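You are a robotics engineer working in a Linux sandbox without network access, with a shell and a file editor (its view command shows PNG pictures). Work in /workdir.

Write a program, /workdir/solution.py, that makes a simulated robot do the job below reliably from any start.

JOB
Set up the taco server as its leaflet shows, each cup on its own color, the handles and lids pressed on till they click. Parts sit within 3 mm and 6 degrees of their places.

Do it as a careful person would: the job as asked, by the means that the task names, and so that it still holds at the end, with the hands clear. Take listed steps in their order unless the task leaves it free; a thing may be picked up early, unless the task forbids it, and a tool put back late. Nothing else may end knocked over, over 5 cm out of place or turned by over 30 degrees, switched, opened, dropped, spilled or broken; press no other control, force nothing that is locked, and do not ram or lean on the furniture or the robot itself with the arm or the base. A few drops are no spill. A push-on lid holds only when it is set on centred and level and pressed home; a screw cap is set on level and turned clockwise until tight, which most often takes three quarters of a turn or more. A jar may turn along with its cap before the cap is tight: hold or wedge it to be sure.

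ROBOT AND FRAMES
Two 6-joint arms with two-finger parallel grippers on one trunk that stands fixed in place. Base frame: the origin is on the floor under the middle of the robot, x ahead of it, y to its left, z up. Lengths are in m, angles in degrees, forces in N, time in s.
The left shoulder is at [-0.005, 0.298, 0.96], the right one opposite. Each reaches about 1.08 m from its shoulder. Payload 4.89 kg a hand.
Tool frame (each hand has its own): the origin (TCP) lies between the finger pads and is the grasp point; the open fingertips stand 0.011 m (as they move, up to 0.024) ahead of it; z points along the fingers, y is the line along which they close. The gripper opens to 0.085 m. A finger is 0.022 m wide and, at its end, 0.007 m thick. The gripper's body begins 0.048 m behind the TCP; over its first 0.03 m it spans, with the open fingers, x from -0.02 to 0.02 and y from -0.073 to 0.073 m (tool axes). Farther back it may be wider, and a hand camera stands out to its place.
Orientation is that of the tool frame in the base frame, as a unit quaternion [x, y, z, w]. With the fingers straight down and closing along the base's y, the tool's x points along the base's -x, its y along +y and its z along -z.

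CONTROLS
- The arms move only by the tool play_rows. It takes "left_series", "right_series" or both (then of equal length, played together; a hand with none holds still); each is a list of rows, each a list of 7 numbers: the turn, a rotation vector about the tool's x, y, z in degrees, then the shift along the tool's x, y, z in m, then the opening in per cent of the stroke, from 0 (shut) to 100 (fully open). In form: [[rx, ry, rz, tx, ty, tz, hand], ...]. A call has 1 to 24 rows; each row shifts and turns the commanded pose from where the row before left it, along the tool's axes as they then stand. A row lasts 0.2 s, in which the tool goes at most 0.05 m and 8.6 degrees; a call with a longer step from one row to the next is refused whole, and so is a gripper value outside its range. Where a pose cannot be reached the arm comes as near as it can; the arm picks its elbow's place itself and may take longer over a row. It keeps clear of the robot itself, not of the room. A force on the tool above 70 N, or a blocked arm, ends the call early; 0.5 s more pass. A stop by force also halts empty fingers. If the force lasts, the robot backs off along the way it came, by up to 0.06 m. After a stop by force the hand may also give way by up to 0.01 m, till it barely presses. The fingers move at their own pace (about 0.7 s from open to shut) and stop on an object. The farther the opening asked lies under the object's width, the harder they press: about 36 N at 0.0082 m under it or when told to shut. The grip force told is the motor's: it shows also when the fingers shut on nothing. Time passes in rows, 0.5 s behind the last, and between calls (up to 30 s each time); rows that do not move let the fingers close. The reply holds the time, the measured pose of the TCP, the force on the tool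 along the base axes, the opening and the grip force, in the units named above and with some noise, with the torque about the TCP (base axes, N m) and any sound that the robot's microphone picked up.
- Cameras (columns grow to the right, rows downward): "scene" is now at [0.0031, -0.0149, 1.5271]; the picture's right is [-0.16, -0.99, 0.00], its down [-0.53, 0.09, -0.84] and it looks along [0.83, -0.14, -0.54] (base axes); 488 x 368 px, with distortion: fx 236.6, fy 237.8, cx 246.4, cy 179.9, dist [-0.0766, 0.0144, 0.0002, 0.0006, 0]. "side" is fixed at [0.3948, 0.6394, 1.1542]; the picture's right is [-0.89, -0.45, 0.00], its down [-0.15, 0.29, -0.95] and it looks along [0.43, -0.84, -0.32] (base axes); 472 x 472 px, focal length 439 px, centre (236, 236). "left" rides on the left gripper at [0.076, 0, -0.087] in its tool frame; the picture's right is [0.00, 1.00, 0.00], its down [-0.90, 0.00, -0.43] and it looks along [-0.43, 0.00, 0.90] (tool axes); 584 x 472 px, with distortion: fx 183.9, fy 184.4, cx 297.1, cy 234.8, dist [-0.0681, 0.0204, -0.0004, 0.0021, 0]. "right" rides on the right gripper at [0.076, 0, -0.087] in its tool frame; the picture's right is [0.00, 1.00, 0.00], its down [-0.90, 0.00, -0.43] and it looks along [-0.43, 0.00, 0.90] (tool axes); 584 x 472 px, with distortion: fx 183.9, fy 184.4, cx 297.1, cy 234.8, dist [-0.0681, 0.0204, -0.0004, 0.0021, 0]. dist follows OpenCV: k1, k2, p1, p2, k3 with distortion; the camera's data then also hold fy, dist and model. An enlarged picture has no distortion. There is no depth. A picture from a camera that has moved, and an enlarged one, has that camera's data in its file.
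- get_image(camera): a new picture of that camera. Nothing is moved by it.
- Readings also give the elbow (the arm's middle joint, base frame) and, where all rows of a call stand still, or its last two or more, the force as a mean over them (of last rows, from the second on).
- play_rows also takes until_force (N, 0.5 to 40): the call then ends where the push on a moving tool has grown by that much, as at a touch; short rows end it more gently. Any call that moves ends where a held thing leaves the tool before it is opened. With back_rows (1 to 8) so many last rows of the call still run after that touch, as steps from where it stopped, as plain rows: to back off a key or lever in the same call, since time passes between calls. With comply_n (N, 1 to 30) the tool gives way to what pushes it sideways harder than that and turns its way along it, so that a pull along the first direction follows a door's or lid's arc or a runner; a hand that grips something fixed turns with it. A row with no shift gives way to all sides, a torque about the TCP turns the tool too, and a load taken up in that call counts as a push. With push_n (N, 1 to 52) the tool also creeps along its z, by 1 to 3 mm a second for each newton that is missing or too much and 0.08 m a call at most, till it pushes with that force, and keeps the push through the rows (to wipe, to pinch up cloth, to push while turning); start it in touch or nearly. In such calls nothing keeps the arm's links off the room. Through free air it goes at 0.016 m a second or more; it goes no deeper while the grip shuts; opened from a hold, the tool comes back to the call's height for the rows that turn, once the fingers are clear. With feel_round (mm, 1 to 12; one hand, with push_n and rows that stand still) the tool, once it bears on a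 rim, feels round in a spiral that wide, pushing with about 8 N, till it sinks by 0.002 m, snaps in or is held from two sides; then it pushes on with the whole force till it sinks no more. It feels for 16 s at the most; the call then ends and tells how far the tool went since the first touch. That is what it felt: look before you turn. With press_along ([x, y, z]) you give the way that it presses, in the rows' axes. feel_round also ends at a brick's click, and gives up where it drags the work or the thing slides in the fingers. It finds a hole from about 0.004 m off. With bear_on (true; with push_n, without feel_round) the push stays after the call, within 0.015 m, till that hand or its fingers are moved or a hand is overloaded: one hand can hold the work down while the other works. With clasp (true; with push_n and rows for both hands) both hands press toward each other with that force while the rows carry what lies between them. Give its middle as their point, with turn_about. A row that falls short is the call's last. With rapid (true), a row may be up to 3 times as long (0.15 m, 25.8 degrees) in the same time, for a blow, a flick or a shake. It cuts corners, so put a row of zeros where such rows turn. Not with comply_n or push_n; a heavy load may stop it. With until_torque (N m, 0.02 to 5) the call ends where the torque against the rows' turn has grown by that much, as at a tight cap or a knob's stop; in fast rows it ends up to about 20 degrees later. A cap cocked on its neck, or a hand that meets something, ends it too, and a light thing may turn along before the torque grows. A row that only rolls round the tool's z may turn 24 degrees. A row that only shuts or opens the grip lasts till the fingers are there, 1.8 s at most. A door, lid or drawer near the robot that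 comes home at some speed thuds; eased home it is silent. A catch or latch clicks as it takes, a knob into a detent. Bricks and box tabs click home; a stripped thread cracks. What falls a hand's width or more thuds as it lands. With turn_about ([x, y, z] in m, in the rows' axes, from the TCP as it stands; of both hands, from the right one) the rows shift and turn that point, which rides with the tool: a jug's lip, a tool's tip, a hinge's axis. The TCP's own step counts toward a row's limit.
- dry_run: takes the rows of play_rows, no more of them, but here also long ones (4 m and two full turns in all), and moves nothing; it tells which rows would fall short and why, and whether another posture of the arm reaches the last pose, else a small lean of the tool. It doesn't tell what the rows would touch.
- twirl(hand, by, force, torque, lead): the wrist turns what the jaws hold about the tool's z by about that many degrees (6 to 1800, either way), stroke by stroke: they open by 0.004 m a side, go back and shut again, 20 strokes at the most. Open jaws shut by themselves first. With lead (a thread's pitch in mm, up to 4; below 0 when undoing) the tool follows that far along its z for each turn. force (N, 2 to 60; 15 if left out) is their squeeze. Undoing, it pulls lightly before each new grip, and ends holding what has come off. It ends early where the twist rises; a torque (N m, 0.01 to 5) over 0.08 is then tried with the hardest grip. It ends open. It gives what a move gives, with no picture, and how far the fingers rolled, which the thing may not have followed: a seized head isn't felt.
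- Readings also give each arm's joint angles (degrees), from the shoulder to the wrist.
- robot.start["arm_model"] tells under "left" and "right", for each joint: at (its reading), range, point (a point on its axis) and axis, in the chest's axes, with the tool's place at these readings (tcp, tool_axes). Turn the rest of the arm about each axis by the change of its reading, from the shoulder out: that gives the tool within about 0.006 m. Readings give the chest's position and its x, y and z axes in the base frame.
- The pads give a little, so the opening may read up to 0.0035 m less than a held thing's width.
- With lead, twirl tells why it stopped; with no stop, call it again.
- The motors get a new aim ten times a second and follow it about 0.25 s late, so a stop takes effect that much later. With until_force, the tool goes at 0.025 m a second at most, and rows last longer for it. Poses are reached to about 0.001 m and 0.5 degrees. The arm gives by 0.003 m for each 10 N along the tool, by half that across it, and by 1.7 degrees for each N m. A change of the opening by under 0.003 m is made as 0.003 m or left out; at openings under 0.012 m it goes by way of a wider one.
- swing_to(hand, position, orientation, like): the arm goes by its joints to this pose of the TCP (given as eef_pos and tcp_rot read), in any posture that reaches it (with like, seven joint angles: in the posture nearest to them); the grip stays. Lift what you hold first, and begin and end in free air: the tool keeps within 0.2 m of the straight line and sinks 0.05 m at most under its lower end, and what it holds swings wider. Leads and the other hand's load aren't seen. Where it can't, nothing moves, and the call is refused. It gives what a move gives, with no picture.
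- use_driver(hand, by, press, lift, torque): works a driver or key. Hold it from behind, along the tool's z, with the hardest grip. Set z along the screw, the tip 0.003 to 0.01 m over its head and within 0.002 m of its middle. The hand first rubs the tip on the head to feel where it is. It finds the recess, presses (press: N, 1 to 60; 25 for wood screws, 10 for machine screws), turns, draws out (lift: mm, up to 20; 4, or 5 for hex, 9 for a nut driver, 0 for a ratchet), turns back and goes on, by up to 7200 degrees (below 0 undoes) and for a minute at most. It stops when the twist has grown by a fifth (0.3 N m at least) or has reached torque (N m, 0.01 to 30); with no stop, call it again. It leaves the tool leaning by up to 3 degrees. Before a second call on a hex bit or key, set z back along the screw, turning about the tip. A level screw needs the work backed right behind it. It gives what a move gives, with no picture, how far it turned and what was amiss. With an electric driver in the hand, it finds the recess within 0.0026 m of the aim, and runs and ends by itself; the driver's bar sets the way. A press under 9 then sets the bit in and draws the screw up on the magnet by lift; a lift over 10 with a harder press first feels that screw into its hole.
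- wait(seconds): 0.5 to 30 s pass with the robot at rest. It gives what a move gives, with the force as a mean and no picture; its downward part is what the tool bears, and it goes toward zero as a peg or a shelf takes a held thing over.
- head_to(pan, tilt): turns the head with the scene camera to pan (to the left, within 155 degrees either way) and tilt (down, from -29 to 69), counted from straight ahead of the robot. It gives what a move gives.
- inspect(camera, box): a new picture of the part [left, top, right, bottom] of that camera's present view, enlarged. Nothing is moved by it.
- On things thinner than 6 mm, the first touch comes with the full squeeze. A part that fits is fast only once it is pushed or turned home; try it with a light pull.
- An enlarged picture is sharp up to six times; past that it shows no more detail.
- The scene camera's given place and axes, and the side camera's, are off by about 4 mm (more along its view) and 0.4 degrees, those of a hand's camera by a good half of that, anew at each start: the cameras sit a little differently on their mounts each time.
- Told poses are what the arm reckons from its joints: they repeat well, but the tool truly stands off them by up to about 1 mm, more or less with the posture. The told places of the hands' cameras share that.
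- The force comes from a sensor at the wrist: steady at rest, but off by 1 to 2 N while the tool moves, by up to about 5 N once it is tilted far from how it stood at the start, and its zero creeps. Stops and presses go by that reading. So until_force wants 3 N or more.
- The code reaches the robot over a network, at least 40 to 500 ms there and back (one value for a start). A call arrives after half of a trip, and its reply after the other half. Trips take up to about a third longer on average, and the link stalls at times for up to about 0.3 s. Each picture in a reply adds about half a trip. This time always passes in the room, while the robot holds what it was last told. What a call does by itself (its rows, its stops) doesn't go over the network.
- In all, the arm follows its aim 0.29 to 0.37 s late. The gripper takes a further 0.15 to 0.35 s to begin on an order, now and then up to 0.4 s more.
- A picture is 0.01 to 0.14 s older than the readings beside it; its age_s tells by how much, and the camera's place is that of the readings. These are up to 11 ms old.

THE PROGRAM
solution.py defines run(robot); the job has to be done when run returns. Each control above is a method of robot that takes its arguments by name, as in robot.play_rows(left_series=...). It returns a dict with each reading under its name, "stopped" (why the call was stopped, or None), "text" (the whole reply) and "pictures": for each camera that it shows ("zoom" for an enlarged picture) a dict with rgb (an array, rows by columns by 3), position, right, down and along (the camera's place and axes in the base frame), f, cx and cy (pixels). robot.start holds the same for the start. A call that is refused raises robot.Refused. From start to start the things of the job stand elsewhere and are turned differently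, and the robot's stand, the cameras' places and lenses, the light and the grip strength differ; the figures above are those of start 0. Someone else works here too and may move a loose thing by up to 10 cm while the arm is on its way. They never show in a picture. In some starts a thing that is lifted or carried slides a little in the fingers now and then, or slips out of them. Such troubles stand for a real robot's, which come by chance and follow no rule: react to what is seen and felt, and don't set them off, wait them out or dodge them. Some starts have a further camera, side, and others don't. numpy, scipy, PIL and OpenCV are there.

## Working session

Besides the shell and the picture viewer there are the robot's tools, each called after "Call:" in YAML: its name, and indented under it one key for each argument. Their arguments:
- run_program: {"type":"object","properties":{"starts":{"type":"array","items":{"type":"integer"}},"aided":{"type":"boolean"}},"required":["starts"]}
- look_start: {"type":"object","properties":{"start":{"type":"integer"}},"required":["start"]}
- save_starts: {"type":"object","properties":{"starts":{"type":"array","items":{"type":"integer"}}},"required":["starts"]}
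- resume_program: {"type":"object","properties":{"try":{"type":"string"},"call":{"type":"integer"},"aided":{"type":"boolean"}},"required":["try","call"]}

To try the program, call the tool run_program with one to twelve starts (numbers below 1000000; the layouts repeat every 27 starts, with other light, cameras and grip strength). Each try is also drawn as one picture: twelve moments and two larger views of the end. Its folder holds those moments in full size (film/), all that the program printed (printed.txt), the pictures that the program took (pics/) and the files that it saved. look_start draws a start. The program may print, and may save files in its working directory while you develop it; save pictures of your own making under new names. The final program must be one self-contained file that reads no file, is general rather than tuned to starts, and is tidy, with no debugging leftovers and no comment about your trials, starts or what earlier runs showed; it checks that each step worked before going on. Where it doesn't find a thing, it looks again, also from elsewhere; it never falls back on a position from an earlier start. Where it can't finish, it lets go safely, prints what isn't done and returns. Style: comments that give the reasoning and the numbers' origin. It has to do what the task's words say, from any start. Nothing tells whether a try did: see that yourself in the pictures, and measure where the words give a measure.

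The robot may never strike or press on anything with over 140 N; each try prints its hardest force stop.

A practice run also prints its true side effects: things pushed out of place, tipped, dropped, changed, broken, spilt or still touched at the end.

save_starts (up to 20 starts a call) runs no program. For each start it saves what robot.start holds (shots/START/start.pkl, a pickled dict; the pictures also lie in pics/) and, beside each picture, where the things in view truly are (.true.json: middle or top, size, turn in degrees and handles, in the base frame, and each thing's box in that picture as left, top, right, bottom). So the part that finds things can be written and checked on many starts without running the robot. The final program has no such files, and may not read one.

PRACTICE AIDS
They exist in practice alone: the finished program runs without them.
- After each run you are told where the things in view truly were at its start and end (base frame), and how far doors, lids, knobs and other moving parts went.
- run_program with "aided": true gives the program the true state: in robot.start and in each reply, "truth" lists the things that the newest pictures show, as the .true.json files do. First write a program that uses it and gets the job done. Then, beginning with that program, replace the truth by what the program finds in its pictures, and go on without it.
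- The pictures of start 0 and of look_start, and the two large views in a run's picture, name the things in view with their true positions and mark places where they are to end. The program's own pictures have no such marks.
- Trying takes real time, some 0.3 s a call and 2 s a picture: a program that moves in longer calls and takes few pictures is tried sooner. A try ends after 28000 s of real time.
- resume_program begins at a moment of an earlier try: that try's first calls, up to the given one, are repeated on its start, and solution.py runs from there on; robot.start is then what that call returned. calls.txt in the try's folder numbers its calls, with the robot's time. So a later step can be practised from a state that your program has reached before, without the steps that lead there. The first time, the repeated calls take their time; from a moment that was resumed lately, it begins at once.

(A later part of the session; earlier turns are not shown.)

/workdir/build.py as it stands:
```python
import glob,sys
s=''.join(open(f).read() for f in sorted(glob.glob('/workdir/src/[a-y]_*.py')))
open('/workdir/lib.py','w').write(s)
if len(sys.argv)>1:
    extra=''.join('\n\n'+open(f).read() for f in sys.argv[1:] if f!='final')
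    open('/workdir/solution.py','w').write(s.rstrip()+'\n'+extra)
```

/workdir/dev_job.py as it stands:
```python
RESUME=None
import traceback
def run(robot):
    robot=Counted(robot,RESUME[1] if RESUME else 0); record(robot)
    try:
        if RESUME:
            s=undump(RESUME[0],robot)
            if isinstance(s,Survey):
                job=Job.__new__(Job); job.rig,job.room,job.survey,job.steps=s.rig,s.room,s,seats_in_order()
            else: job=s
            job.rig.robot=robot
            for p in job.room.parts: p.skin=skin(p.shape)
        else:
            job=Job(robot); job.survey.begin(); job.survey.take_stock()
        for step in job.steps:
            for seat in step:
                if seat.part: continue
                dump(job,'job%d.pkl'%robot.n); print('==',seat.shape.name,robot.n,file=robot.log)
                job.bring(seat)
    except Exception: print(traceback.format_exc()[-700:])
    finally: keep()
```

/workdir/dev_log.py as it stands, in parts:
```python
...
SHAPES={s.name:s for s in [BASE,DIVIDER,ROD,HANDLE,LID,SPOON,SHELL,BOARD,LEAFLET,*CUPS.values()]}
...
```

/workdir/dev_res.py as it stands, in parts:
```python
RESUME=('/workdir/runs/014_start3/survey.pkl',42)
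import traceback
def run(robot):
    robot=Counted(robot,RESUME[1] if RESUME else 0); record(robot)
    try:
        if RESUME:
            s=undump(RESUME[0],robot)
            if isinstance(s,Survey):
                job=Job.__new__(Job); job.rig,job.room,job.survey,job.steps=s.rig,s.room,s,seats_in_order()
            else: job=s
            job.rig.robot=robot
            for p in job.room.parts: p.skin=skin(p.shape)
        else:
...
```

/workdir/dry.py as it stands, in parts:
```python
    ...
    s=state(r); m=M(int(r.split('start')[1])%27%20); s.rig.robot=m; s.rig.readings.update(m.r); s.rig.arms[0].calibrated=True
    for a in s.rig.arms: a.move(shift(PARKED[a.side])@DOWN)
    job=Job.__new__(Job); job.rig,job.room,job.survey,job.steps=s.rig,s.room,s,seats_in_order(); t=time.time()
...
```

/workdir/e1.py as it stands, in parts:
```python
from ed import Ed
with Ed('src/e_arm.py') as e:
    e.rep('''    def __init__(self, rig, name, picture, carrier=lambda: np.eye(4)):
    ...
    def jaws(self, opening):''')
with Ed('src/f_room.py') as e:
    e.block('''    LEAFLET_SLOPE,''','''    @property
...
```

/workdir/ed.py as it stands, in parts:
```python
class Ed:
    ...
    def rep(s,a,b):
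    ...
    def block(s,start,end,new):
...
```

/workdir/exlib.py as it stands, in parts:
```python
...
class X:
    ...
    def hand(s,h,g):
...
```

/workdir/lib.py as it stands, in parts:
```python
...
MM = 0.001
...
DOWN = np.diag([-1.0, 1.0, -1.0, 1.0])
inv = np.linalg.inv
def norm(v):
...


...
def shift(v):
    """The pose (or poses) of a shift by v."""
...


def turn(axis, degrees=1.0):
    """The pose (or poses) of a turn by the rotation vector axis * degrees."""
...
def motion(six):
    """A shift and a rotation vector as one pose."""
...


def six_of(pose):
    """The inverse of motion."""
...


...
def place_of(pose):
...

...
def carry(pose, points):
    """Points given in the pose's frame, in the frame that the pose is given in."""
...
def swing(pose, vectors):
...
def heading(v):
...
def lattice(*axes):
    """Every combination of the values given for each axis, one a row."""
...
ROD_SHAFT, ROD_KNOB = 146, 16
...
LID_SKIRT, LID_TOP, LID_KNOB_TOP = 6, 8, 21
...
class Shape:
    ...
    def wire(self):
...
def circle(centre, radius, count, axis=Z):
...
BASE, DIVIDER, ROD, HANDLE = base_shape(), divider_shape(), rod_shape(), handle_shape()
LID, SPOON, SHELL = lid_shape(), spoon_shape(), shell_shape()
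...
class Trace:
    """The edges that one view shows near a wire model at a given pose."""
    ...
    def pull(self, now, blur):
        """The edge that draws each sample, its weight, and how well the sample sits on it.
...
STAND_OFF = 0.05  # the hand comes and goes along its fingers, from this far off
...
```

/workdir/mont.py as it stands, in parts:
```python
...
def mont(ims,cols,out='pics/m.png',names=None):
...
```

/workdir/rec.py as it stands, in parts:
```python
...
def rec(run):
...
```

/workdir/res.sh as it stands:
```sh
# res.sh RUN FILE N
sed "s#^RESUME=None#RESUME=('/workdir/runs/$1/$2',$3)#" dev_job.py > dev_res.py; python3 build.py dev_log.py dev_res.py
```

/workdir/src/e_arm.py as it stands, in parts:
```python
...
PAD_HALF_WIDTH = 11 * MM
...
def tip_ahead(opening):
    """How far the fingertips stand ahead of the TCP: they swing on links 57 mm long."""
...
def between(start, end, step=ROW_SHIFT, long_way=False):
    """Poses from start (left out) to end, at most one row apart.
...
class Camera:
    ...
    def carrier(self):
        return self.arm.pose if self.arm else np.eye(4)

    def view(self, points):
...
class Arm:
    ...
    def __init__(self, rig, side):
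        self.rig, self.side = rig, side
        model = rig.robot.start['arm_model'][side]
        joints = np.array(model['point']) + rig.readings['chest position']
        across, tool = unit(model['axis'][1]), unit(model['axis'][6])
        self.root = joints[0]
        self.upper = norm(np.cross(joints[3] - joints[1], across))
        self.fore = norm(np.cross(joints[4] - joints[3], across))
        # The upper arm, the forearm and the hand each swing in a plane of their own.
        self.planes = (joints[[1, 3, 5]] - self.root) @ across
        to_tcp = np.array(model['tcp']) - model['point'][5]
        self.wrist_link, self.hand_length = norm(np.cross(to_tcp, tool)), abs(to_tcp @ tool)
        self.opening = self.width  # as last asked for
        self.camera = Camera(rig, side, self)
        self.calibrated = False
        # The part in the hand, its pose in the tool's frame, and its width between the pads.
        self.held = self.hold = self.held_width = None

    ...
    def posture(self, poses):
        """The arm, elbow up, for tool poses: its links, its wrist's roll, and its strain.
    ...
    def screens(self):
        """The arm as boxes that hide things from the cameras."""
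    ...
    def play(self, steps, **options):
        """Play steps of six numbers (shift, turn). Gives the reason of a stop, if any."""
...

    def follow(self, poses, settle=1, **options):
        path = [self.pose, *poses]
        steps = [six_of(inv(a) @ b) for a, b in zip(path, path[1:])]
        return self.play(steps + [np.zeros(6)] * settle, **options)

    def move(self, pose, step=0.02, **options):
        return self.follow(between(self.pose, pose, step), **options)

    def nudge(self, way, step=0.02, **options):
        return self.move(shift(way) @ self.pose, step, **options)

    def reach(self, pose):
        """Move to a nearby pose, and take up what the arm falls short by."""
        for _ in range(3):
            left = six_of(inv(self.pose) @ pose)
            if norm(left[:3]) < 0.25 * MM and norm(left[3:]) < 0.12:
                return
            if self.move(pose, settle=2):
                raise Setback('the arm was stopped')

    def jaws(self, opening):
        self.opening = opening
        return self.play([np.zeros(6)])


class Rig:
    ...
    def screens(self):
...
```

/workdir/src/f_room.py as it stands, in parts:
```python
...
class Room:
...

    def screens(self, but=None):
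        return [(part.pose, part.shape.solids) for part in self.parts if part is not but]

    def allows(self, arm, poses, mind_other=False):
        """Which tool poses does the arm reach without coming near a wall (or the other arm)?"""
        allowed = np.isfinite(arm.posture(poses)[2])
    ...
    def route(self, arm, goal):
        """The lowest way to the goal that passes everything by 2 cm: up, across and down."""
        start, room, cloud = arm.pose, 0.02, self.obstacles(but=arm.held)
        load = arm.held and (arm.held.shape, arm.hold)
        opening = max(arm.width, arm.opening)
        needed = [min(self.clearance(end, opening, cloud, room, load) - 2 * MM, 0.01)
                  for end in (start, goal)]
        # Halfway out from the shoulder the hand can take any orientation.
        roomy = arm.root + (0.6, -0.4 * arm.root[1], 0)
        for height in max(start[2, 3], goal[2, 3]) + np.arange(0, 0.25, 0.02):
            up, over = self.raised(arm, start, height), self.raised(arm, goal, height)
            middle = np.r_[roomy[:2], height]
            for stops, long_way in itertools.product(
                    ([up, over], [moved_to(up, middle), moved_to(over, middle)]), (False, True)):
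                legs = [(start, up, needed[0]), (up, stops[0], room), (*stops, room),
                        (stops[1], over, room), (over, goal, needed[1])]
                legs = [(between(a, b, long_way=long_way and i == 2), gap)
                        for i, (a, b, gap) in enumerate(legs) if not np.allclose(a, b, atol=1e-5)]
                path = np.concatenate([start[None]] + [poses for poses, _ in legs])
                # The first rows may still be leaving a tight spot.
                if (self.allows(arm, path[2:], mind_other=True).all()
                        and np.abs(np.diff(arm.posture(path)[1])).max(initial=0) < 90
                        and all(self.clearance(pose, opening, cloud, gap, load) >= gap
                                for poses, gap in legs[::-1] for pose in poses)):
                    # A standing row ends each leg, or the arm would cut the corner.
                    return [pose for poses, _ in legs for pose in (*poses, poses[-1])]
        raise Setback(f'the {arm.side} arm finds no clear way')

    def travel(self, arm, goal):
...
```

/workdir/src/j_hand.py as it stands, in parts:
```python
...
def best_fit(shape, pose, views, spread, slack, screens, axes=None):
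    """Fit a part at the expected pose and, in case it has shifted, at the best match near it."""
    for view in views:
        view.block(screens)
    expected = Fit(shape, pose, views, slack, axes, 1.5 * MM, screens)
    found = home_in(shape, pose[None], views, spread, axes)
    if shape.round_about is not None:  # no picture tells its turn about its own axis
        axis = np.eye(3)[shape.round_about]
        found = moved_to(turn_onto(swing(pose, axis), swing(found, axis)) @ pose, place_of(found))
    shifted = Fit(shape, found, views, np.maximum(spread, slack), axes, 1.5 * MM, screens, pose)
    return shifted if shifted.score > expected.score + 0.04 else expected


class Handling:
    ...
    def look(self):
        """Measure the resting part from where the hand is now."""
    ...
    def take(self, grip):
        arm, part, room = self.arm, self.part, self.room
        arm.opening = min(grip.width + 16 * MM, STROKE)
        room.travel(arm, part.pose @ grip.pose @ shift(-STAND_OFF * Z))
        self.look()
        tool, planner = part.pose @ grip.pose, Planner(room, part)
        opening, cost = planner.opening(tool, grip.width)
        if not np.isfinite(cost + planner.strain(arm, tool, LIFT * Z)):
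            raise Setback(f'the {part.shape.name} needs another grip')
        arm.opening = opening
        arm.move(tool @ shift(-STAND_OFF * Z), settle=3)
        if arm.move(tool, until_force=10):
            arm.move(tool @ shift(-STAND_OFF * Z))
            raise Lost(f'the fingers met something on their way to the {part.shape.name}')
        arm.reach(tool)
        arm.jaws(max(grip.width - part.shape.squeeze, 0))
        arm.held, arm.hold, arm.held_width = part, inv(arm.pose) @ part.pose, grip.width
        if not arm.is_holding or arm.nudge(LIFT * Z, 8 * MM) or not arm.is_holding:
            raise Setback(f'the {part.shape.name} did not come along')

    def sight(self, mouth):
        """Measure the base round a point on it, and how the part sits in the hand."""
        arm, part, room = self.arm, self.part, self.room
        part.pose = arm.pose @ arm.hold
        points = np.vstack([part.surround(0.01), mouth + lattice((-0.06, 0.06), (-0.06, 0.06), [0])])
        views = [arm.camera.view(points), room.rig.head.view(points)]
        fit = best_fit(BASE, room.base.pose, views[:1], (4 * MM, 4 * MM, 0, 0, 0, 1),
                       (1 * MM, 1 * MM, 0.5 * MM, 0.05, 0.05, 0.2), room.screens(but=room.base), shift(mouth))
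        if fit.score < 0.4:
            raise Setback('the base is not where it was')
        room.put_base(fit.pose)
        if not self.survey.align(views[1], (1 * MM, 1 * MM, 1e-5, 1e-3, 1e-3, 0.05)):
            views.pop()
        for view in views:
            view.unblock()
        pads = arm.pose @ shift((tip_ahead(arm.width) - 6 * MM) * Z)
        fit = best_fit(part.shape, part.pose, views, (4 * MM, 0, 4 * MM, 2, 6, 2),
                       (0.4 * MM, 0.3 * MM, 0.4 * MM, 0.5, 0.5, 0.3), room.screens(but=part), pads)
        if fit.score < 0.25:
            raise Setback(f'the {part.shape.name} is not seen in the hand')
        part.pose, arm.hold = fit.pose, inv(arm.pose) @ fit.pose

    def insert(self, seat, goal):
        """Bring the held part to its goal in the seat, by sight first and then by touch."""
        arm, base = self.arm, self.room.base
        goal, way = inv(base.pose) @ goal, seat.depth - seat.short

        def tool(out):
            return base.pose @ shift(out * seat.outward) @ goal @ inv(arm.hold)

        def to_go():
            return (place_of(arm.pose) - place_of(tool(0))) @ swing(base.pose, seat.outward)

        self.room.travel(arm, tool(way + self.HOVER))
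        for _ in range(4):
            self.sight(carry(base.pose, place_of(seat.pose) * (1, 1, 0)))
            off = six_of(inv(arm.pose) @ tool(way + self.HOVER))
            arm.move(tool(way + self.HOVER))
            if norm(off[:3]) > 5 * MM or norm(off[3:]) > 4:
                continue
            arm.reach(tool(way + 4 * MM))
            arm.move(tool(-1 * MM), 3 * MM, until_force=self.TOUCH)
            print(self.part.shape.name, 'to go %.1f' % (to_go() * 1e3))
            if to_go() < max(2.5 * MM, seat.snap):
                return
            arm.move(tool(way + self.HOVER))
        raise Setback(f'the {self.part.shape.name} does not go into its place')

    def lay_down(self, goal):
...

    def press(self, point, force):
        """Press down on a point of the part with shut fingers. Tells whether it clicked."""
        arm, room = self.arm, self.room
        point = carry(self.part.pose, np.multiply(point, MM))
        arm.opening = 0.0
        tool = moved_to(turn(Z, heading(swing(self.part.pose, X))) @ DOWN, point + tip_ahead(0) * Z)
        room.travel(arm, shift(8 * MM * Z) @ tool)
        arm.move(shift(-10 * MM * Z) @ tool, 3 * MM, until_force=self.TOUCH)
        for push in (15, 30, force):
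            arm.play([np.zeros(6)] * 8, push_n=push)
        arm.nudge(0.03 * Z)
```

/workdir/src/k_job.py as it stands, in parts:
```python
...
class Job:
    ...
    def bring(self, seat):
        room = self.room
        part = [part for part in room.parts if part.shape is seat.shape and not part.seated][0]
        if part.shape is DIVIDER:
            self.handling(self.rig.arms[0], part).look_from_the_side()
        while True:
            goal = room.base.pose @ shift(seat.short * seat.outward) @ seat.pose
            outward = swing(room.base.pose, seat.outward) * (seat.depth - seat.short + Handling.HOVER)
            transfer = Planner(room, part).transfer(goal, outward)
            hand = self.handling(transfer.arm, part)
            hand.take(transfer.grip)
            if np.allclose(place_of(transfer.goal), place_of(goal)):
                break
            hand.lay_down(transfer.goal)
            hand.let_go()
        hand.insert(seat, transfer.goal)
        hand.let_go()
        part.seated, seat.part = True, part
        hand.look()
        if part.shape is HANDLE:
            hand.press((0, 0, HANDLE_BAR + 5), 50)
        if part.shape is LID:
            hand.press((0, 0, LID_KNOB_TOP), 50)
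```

```bash
cd /workdir && cut -c1-170 runs/016_start3/log.txt | sed "s/{'until_force': \([0-9]*\)}/u\1/; s/best_fit<//" | awk 'NR<32 || NR>108'
```

```text
== divider 42
43 r 15 99.8  [0.7779, -0.1477, 0.8572] F [0.4, -0.6, 1.8] w 0.0851 0.0   
   fit divider look_from_the_side 0.92 [92] [ 0.2  0.  -0.3 -0.  -0.   0. ]
   fit divider look_from_the_side 0.92 [92] [ 0.2  0.1 -0.3 -0.  -0.   0. ]
   fit divider look_from_the_side 0.83 [92] [-0.2 -0.1 -0.3  0.   0.   0. ]
   fit divider look_from_the_side 0.83 [92] [-0.2 -0.1 -0.2  0.   0.   0. ]
45 r 9 25.8  [0.7208, -0.0774, 0.8527] F [0.7, -0.7, -0.7] w 0.022 0.0   
   fit divider look 0.98 [41] [ 0.2 -0.  -0.   0.   0.  -0.1]
   fit divider look 0.98 [41] [ 0.2 -0.  -0.   0.   0.  -0.1]
47 r 4 21.1  [0.7207, -0.0774, 0.8528] F [0.1, -1.0, 0.2] w 0.018 0.0   
48 r 4 21.1 u10 [0.72, -0.077, 0.8015] F [-0.6, -0.4, 0.0] w 0.018 0.1   
49 r 3 21.1  [0.7201, -0.0781, 0.8022] F [-0.2, -0.6, -0.2] w 0.018 0.0   
50 r 3 21.1  [0.7205, -0.0773, 0.8026] F [-0.1, -0.9, -1.0] w 0.018 0.1   
51 r 3 21.1  [0.7205, -0.078, 0.8024] F [0.7, -0.2, -0.3] w 0.018 0.0   
52 r 1 0.0  [0.7205, -0.078, 0.8023] F [0.6, -0.4, -0.4] w 0.0059 37.1   
53 r 5 0.0  [0.7202, -0.078, 0.8277] F [0.3, -0.5, -0.5] w 0.0059 36.4   
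54 r 15 0.0  [0.7364, -0.3375, 0.8305] F [0.2, -0.8, -0.4] w 0.0059 36.4   
   fit base sight 0.83 [152] [ 0.2 -0.2 -0.  -0.   0.   0. ]
   fit base sight 0.83 [152] [ 0.2 -0.2 -0.  -0.   0.   0. ]
   fit base align<sight 0.85 [241] [-0.2  0.  -0.  -0.  -0.   0. ]
   fit divider sight 0.63 [19, 51] [ 0.1  0.   0.  -0.1 -0.   0. ]
   fit divider sight 0.64 [19, 51] [ 0.2  0.5  1.1  0.5 -0.2  0.1]
57 r 2 0.0  [0.7352, -0.3372, 0.8304] F [-0.2, -0.5, -0.6] w 0.0059 37.0   
58 r 3 0.0  [0.736, -0.3372, 0.8226] F [-0.1, -0.3, -0.4] w 0.0059 36.8   
59 r 3 0.0  [0.7359, -0.3379, 0.8222] F [-0.3, 0.2, -0.8] w 0.0059 36.9   
60 r 3 0.0  [0.7351, -0.3379, 0.8235] F [0.1, -0.2, -0.1] w 0.0059 36.9   
61 r 7 0.0 u6 [0.7359, -0.3368, 0.8085] F [-1.1, -0.2, 2.1] w 0.0059 36.9   
62 r 1 21.1  [0.7361, -0.3371, 0.8073] F [0.1, -1.0, 0.0] w 0.018 0.1   
63 r 7 21.1  [0.7358, -0.3371, 0.8578] F [-0.2, -0.6, -0.4] w 0.018 0.1   
   fit divider look 0.99 [41] [ 0.5 -0.  -0.   0.   0.  -0.2]
   fit divider look 0.99 [41] [ 0.5 -0.  -0.   0.   0.  -0.2]
119 r 5 0.0  [0.7209, -0.0063, 0.8271] F [-0.3, 0.0, -0.3] w 0.0059 36.2   
120 r 12 0.0  [0.7453, -0.2058, 0.8313] F [-0.8, -0.6, -0.8] w 0.0059 36.6   
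   fit base sight 0.52 [60] [ 0.1 -0.2 -0.  -0.   0.  -0. ]
   fit base sight 0.34 [99] [-6.2  0.  -0.1 -0.   0.  -0. ]
   fit base align<sight 0.55 [144] [-0.5  0.1 -0.1 -0.  -0.   0. ]
   fit divider sight 0.59 [19, 50] [ 0.  -0.2 -0.   0.1  0.2  0.2]
   fit divider sight 0.68 [21, 52] [-0.2 -1.  -1.1 -0.8  0.5  0.4]
123 r 2 0.0  [0.7452, -0.2057, 0.8313] F [0.1, -0.8, -0.7] w 0.0059 36.9   
124 r 3 0.0  [0.745, -0.2057, 0.8241] F [0.1, -0.8, -1.1] w 0.0059 37.4   
125 r 3 0.0  [0.7461, -0.2062, 0.824] F [0.2, -0.5, -1.2] w 0.0059 36.4   
126 r 3 0.0  [0.7452, -0.2056, 0.8227] F [0.7, 0.0, -0.9] w 0.0059 36.2   
127 r 6 0.0 u6 [0.7447, -0.205, 0.815] F [-0.6, -0.3, -0.1] w 0.0059 36.6  stopped in row 6 (right hand): the force on the tool changed by as much as was 
128 r 2 0.0  [0.7458, -0.2066, 0.8322] F [0.2, -0.3, -1.0] w 0.0059 36.9   
   fit base sight 0.49 [66] [ 0.  -0.1  0.  -0.   0.  -0. ]
   fit base sight 0.32 [102] [-6.4  0.1 -0.  -0.   0.  -0. ]
   fit base align<sight 0.55 [145] [-0.5  0.1 -0.  -0.  -0.   0. ]
   fit divider sight 0.66 [24, 52] [-0.1  0.  -0.   0.1  0.  -0. ]
   fit divider sight 0.69 [24, 52] [-0.1  0.1 -0.2  0.3  0.  -0.1]
131 r 2 0.0  [0.7452, -0.2053, 0.832] F [1.1, -0.1, -0.7] w 0.0059 36.8   
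132 r 3 0.0  [0.7447, -0.206, 0.8236] F [0.5, -0.5, -1.4] w 0.0059 36.7   
133 r 3 0.0  [0.7456, -0.2059, 0.8235] F [-0.2, -0.9, -1.5] w 0.0059 36.7   
134 r 3 0.0  [0.7456, -0.206, 0.8236] F [-0.1, -1.0, -1.6] w 0.0059 37.0   
135 r 6 0.0 u6 [0.745, -0.2052, 0.8163] F [-1.5, 1.3, -0.3] w 0.0059 36.4  stopped in row 5 (right hand): the force on the tool changed by as much as was 
136 r 2 0.0  [0.7448, -0.2073, 0.8321] F [0.6, -0.6, -1.2] w 0.0059 36.1   
   fit base sight 0.54 [74] [-0.2  0.2 -0.  -0.   0.   0. ]
   fit base sight 0.39 [112] [-6.4  0.2 -0.2  0.   0.  -0. ]
   fit base align<sight 0.56 [145] [-0.3 -0.  -0.1 -0.  -0.   0. ]
   fit divider sight 0.63 [21, 52] [-0.2  0.  -0.1  0.1  0.1 -0.1]
   fit divider sight 0.70 [24, 52] [-0.2  0.1 -1.8  0.1  0.4 -0.1]
139 r 2 0.0  [0.7453, -0.2051, 0.8338] F [0.1, 0.2, -0.5] w 0.0059 37.1   
140 r 3 0.0  [0.7456, -0.2052, 0.8253] F [0.4, 0.0, -1.3] w 0.0059 37.3   
141 r 3 0.0  [0.7453, -0.2061, 0.8262] F [1.2, -0.4, -1.0] w 0.0059 36.8   
142 r 3 0.0  [0.7456, -0.2051, 0.825] F [0.6, -0.4, -0.7] w 0.0059 36.4   
143 r 6 0.0 u6 [0.7453, -0.2049, 0.8169] F [-0.2, 0.4, -0.2] w 0.0059 36.6  stopped in row 5 (right hand): the force on the tool changed by as much as was
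144 r 2 0.0  [0.7449, -0.2067, 0.8337] F [0.4, -0.7, -1.0] w 0.0059 36.9   
   fit base sight 0.50 [66] [ 0.1 -0.2 -0.   0.  -0.   0. ]
   fit base sight 0.33 [102] [-5.8  0.4 -0.2  0.   0.   0. ]
   fit base align<sight 0.54 [145] [-0.3  0.1  0.  -0.  -0.   0. ]
   fit divider sight 0.69 [24, 52] [ 0.  -0.1  0.  -0.1  0.   0. ]
   fit divider sight 0.70 [24, 52] [-0.1 -0.2  0.6  0.   0.1  0.1]
147 r 2 0.0  [0.7455, -0.2056, 0.8335] F [0.3, 0.2, -1.6] w 0.0059 36.4   
148 r 3 0.0  [0.7455, -0.2054, 0.8254] F [-0.3, -0.4, -0.9] w 0.0059 36.5   
149 r 3 0.0  [0.7445, -0.2057, 0.8253] F [0.4, -0.6, -0.9] w 0.0059 36.3   
150 r 3 0.0  [0.7455, -0.2059, 0.826] F [0.5, -1.2, -0.9] w 0.0059 36.4   
151 r 7 0.0 u6 [0.7456, -0.2057, 0.8216] F [-0.7, 0.9, 0.7] w 0.0059 36.5  stopped in row 5 (right hand): the force on the tool changed by as much as was 
152 r 2 0.0  [0.7448, -0.2053, 0.8331] F [0.1, -0.4, -1.6] w 0.0059 36.4   
```

```bash
cd /workdir && cat > show.py <<'E'
# show.py RUN n1 n2 ... : views with the last fit of each shape drawn in
from rec import *
V,F=rec(sys.argv[1]); ims=[]; ns=[int(a) for a in sys.argv[3:]]
for n in ns:
    v=V[n]; best={}
    for f in F:
        for m,pose in f['views']:
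            if m==n and (f['shape'] not in best or f['score']>best[f['shape']][0]['score']+.04): best[f['shape']]=(f,pose)
    im=np.ascontiguousarray(v.rgb.astype(np.uint8))
    for f,pose in best.values():
        v.pose=pose; tr=Trace(SHAPES[f['shape']],f['pose'],v,2*MM,f['screens']); h=tr.pull(np.zeros(len(tr.points)),.6*MM)[2]
        for q,a in zip(tr.pixels,h): cv2.circle(im,(int(q[0]*16),int(q[1]*16)),18,(0,255,0) if a>.5 else (255,0,255),-1,cv2.LINE_AA,4)
    ims.append(im)
mont(ims,int(sys.argv[2]),names=ns)
E
python3 show.py 016_start3 3 44 46 55 56 121 122
```

```text
(no output)
```

View /workdir/pics/m.png

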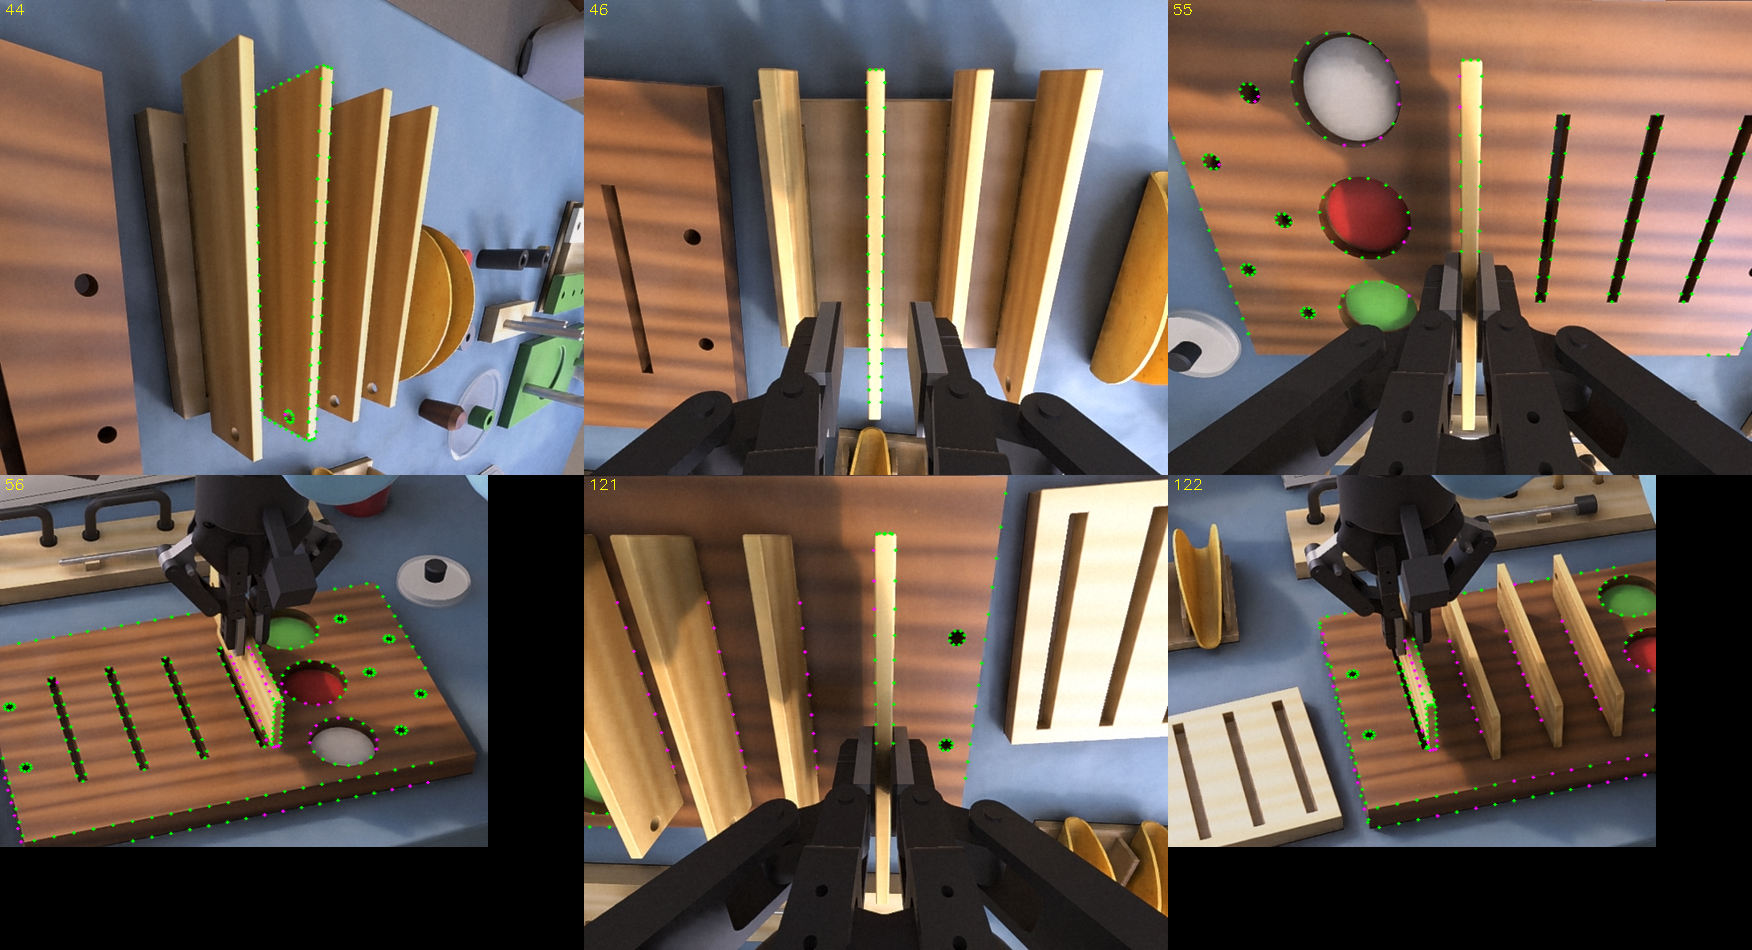

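```bash
cd /workdir && python3 - <<'E'
from ed import Ed
with Ed('e_arm.py') as e:
    e.rep('''        self.opening = self.width  # as last asked for
''','''        self.aim, self.opening = self.pose, self.width  # as last asked for
''')
    e.block('''    def follow(self''','''    def jaws(''','''    def follow(self, poses, settle=1, **options):
        """Go through the poses, a row for each."""
        path = [self.aim, *poses]
        steps = [six_of(inv(a) @ b) for a, b in zip(path, path[1:])]
        stopped = self.play(steps + [np.zeros(6)] * settle, **options)
        # Rows go on from the commanded pose, which the tool misses by half a millimetre at
        # random. Only a stop, giving way or falling short puts that pose where the tool is.
        miss = six_of(inv(path[-1]) @ self.pose)
        gave_way = stopped or 'push_n' in options or norm(miss[:3]) > 3 * MM
        self.aim = path[-1] @ motion(miss * (1 if gave_way else 0.25))
        return stopped

    def move(self, pose, step=0.02, **options):
        return self.follow(between(self.aim, pose, step), **options)

    def nudge(self, way, step=0.02, **options):
        return self.move(shift(way) @ self.aim, step, **options)

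    def push(self, way, force, seconds=1.0, **options):
        """Creep along a direction till the tool pushes with that force."""
        along = [float(v) for v in swing(inv(self.pose), way)]
        return self.follow([], int(seconds / 0.2), push_n=force, press_along=along, **options)

''')
with Ed('f_room.py') as e:
    e.rep('''    def screens(self, but=None):
        return [(part.pose, part.shape.solids) for part in self.parts if part is not but]
''','''    def screens(self, but=None):
        """The boxes that may hide a part. What sits in the base also hides its hole's rim."""
        rim = np.array([[-1], [1]]) * 2 * MM * (but is self.base)
        return [(part.pose, part.shape.solids + rim) for part in self.parts if part is not but]
''')
    e.rep("start, room, cloud = arm.pose,","start, room, cloud = arm.aim,")
with Ed('j_hand.py') as e:
    e.rep('''    return shifted if shifted.score > expected.score + 0.04 else expected''','''    apart = norm(carry(shifted.pose, shape.wire[:, :3]) - carry(expected.pose, shape.wire[:, :3]))
    # A free fit always gains a little by chance.
    gain = 0.05 if apart.max() > 3 * MM else 0.15
    return shifted if shifted.score > expected.score + gain else expected''')
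    e.rep("        arm.reach(tool)\n","")
    e.rep("lattice((-0.06, 0.06), (-0.06, 0.06), [0])","lattice((-0.08, 0.08), (-0.08, 0.08), [0])")
    e.block('''            arm.move(tool(way + self.HOVER))
            if norm''','''            if to_go() <''','''            if norm(off[:3]) > 5 * MM or norm(off[3:]) > 4:
                arm.move(tool(way + self.HOVER))
                continue
            arm.move(tool(way + 5 * MM))
            arm.move(tool(-0.5 * MM), 3 * MM, until_force=self.TOUCH)
            print(self.part.shape.name, 'to go %.1f' % (to_go() * 1e3))
            if to_go() > 1.5 * MM:
                arm.push(-swing(base.pose, seat.outward), 14, feel_round=3)
                print('   felt, to go %.1f' % (to_go() * 1e3))
''')
    e.block('''    def press(self''',None,'''    def poise(self, tip, yaws):
        """Bring the shut fingertips to a point, pointing down and turned by one of the yaws."""
        arm, room = self.arm, self.room
        turns = turn(Z, heading(swing(room.base.pose, X)) + np.array(yaws))
        tools = shift(tip + tip_ahead(0) * Z) @ turns @ DOWN
        _, roll, strain = arm.posture(tools)
        arm.opening = 0.0
        room.travel(arm, tools[np.argmin(np.where(room.allows(arm, tools), strain + abs(roll), np.inf))])

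    def press(self, point, force):
        """Press down on a point of the part with shut fingers. Tells whether it clicked."""
        arm = self.arm
        self.poise(carry(self.part.pose, np.multiply(point, MM)) + 8 * MM * Z, (0, 90, 180, 270))
        arm.nudge(-20 * MM * Z, 3 * MM, until_force=self.TOUCH)
        for push in (15, 30, force):
            arm.push(-Z, push, 1.6)
        arm.nudge(STAND_OFF * Z)

    def shove(self, seat):
        """Push the tie rod home by its knob."""
        arm, base = self.arm, self.room.base
        behind = np.array([ROD_KNOB * MM + PAD_HALF_WIDTH, 0, -7 * MM])
        outward = swing(base.pose, seat.outward)
        end = carry(base.pose @ seat.pose, behind)
        way = (place_of(self.part.pose) - place_of(base.pose @ seat.pose)) @ outward + 8 * MM
        self.poise(end + way * outward, (0, 180))
        arm.nudge(-(way + 1 * MM) * outward, 4 * MM, until_force=4)
        left = (place_of(arm.pose) - end) @ outward
        print('shove left %.1f' % (left * 1e3))
        self.part.pose = shift(left * outward) @ base.pose @ seat.pose
        arm.nudge(4 * MM * outward)
        arm.nudge(STAND_OFF * Z)


''')
with Ed('k_job.py') as e:
    e.rep('''            hand.press((0, 0, LID_KNOB_TOP), 50)
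''','''            hand.press((0, 0, LID_KNOB_TOP), 50)
        if part.shape is ROD:
            hand.shove(seat)
        if part.shape in (ROD, LID, HANDLE):
            part.pose = room.base.pose @ seat.pose
            hand.look()
''')
with Ed('dev_job.py') as e:
    e.rep("            for p in job.room.parts","            for a in job.rig.arms: a.aim=getattr(a,'aim',a.pose)\n            for p in job.room.parts")
with Ed('rec.py') as e:
    e.rep("    return s\n","    for a in s.rig.arms: a.aim=getattr(a,'aim',a.pose)\n    return s\n")
with Ed('dry.py') as e:
    e.rep("for a in s.rig.arms: a.move","for a in s.rig.arms: a.aim=a.pose; a.move")
E
python3 build.py; python3 dry.py 014_start3; ls runs/016_start3/*.pkl; head -3 runs/016_start3/calls.txt;  tail -1 runs/016_start3/calls.txt; cat > lg.sh <<'E'
# lg.sh RUN from to
awk -v a=$2 -v b=$3 '/^[0-9]/{n=$1} /^==/{n=$NF+1} n>=a && n<=b' runs/$1/log.txt | sed "s/{'until_force': \([0-9]*\)}/u\1/; s/best_fit<//; s/'press_along': \[[^]]*\],\?//; s/the force on the tool changed.*/force/; s/ (right hand)//; s/  */ /g; s/0\.\([0-9]\)/.\1/g" | cut -c1-${4:-200}
E
```

```text
014_start3 235 86 1503 5s
runs/016_start3/job108.pkl
runs/016_start3/job42.pkl
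runs/016_start3/job64.pkl
runs/016_start3/job86.pkl
runs/016_start3/rec.pkl
1 3.6 s play_rows
2 5.5 s play_rows
3 6.6 s head_to
152 226.1 s play_rows
```

```bash
cd /workdir && bash res.sh 016_start3 job108.pkl 108
```

```text
(no output)
```

Call:
resume_program:
  try: "016_start3"
  call: 108
  aided: true

```text
start 3: the program ran to its end; ended at 277 s after 59 calls; force stops 0; side effects: none; picture: runs/017_start3/film.png
truly, at the start (base frame, m): taco server base middle [0.737, -0.317, 0.75], turned -94.0 degrees; rack divider middle [0.72, -0.006, 0.77], turned -90.0 degrees; rack divider middle [0.72, -0.042, 0.77], turned -90.0 degrees; rack divider middle [0.72, -0.078, 0.77], turned -90.0 degrees; rack divider middle [0.72, -0.114, 0.77], turned -90.0 degrees; taco shell middle [0.748, 0.064, 0.767], turned 89.0 degrees; taco shell middle [0.922, -0.033, 0.775], turned -97.0 degrees; taco shell middle [0.916, -0.086, 0.775], turned -97.0 degrees; tie rod middle [0.916, -0.332, 0.766], turned 174.0 degrees; guacamole cup middle [0.67, -0.714, 0.759], turned 102.0 degrees; dip spoon middle [0.95, -0.396, 0.79], turned -96.0 degrees; salsa cup middle [0.954, -0.533, 0.759], turned -174.0 degrees; dip spoon middle [0.946, -0.43, 0.79], turned -96.0 degrees; sour cream cup middle [0.792, -0.646, 0.759], turned -7.0 degrees; dip spoon middle [0.942, -0.465, 0.79], turned -96.0 degrees; carrying handle middle [0.968, -0.222, 0.771], turned -6.0 degrees
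truly, at the end (base frame, m): taco server base middle [0.737, -0.318, 0.75], turned -94.0 degrees; rack divider middle [0.745, -0.206, 0.776], turned -94.0 degrees; rack divider middle [0.738, -0.295, 0.781], turned -94.0 degrees; rack divider middle [0.736, -0.338, 0.776], turned -94.0 degrees; rack divider middle [0.724, -0.13, 0.77], turned -94.0 degrees; taco shell middle [0.748, 0.064, 0.767], turned 89.0 degrees; taco shell middle [0.922, -0.033, 0.775], turned -97.0 degrees; taco shell middle [0.916, -0.086, 0.775], turned -97.0 degrees; tie rod middle [0.805, -0.349, 0.784], turned -137.0 degrees; guacamole cup middle [0.67, -0.714, 0.759], turned 102.0 degrees; dip spoon middle [0.95, -0.396, 0.79], turned -96.0 degrees; salsa cup middle [0.954, -0.533, 0.759], turned -174.0 degrees; dip spoon middle [0.946, -0.43, 0.79], turned -96.0 degrees; sour cream cup middle [0.792, -0.646, 0.759], turned -7.0 degrees; dip spoon middle [0.942, -0.465, 0.79], turned -96.0 degrees; carrying handle middle [0.748, -0.17, 0.774], turned -94.0 degrees
divider to go -0.0
tie rod to go -0.5
shove left 18.2
handle to go 1.4
Traceback (most recent call last):
  File "solution.py", line 1924, in run
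    job.bring(seat)
    ~~~~~~~~~^^^^^^
  File "solution.py", line 1858, in bring
    hand.look()
    ~~~~~~~~~^^
  File "solution.py", line 1678, in look
    raise Lost(f'the {part.shape.name} is not where it was')
<run_path>.Lost: the handle is not where it was
```

```bash
cd /workdir && bash lg.sh 017_start3 124 170 | grep -v "fit base"
```

```text
== tie rod 124
125 r 16 25.8 [.9147, -.343, .8355] F [-.2, -.5, -.1] w .022 .1 
 fit tie rod look .66 [70] [ 0. .2 -.1 -0. 0. -.2]
 fit tie rod look .72 [70] [ 0. .3 -.1 -0. 0. -.7]
127 r 4 21.1 [.9146, -.3429, .8355] F [-.5, -.6, -.1] w .018 .0 
128 r 4 21.1 u10 [.9151, -.3431, .7863] F [.8, -.4, -.1] w .018 .1 
129 r 1 .0 [.9151, -.3431, .7864] F [.6, -.3, .2] w .0059 35.6 
130 r 5 .0 [.9147, -.3432, .8111] F [-.1, .3, -1.6] w .0059 36.0 
131 r 12 .0 [.7971, -.4511, .8065] F [.4, -.7, -.9] w .0059 35.7 
 fit tie rod sight .52 [40, 71] [-.1 .5 .2 0. -0. .2]
 fit tie rod sight .54 [40, 71] [-.2 .7 .4 .1 .6 .7]
134 r 2 .0 [.7984, -.4439, .806] F [-.3, -.3, -.5] w .0059 35.7 
135 r 24 .0 u6 [.8031, -.3719, .8059] F [.1, -1.0, -1.4] w .0059 36.5 
136 r 5 .0 u6 [.8043, -.3602, .8058] F [-.2, -.4, -1.5] w .0059 36.4 
137 r 1 21.1 [.8043, -.3602, .8058] F [.0, -.4, -1.0] w .018 .0 
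138 r 6 21.1 [.804, -.3601, .8556] F [.1, -.9, -.6] w .018 .0 
 fit tie rod look .40 [60] [ .1 1.2 0. -0. -0. .6]
 fit tie rod look .49 [59] [ .1 2.8 -0. -0. 0. 2.6]
140 r 24 .0 [.7978, -.4477, .8558] F [.0, -.2, -.1] w .0 3.3 
141 r 4 .0 [.7979, -.4478, .8029] F [.5, -.3, -.5] w .0 3.6 
142 r 21 .0 u4 [.8021, -.3906, .8046] F [1.1, .2, 1.6] w .0 3.4 stopped in row 17: force
143 r 2 .0 [.8016, -.3948, .8036] F [.3, -.9, .2] w .0 3.2 
144 r 4 .0 [.8015, -.3949, .8537] F [.4, -.4, -.1] w .0 3.6 
 fit tie rod look .27 [46] [ 0. -.8 -0. -0. 0. -.2]
 fit tie rod look .40 [48] [ 2.4 -.4 0. -0. -0. 1.5]
== handle 145
146 r 24 3.2 [.9541, -.2282, .8556] F [.1, .0, -1.0] w .026 .1 
147 r 3 3.2 [.9604, -.2209, .8557] F [.2, -.2, -.7] w .026 .1 
 fit handle look .95 [41] [-.1 -.2 -0. -0. 0. -.1]
 fit handle look .95 [41] [-.2 -.3 -0. -.2 .1 -.1]
149 r 4 25.6 [.9604, -.2209, .8557] F [.1, .1, -.7] w .022 .0 
150 r 4 25.6 u10 [.9665, -.2218, .8073] F [.3, -.7, -1.2] w .022 .0 
151 r 1 .0 [.9665, -.2218, .8072] F [.5, -.7, -1.4] w .0099 37.6 
152 r 5 .0 [.9667, -.2213, .8321] F [.7, .1, -2.2] w .0097 37.8 
153 r 19 .0 [.7476, -.1684, .8326] F [-.1, -.1, -.9] w .0097 37.7 
 fit handle sight .70 [23, 27] [-.1 0. -0. 0. .1 -0. ]
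 fit handle sight .69 [23, 27] [-0. .2 -.6 .3 .2 -.2]
156 r 2 .0 [.7466, -.168, .8262] F [.0, -.1, -1.9] w .0097 37.8 
157 r 7 .0 u6 [.7468, -.1681, .8104] F [.3, -.1, .1] w .0097 38.0 stopped in row 7: force
158 r 1 25.6 [.7467, -.1681, .8104] F [.0, -.2, -.6] w .0224 .0 
159 r 6 25.6 [.7471, -.1616, .8603] F [-.3, -1.5, -1.4] w .0224 .0 
 fit handle look .84 [41] [-0. -.2 -0. -0. -0. -0. ]
 fit handle look .85 [41] [ .2 -.3 -0. -.2 -.5 -.1]
161 r 5 .0 [.7471, -.1702, .8319] F [.0, -.8, .0] w .0 28.2 
162 r 8 .0 u6 [.7473, -.1698, .8239] F [1.3, -.3, .9] w .0 27.7 stopped in row 6: force
163 r 8 .0 {'push_n': 15, } [.7475, -.1693, .8233] F [-2.0, -.2, 15.2] w .0 27.6 
164 r 8 .0 {'push_n': 30, } [.7472, -.1698, .8221] F [-6.4, -3.0, 3.5] w .0 27.7 snap 
165 r 8 .0 {'push_n': 50, } [.7472, -.1697, .822] F [-12.7, -4.6, 5.3] w .0 27.9 
166 r 4 .0 [.7473, -.17, .848] F [.5, -.1, -.5] w .0 28.0 
 fit handle look .73 [24] [ .2 -.1 -0. -0. -0. 0. ]
 fit handle look .74 [24] [ .3 -.2 -0. .1 -.1 .1]
```

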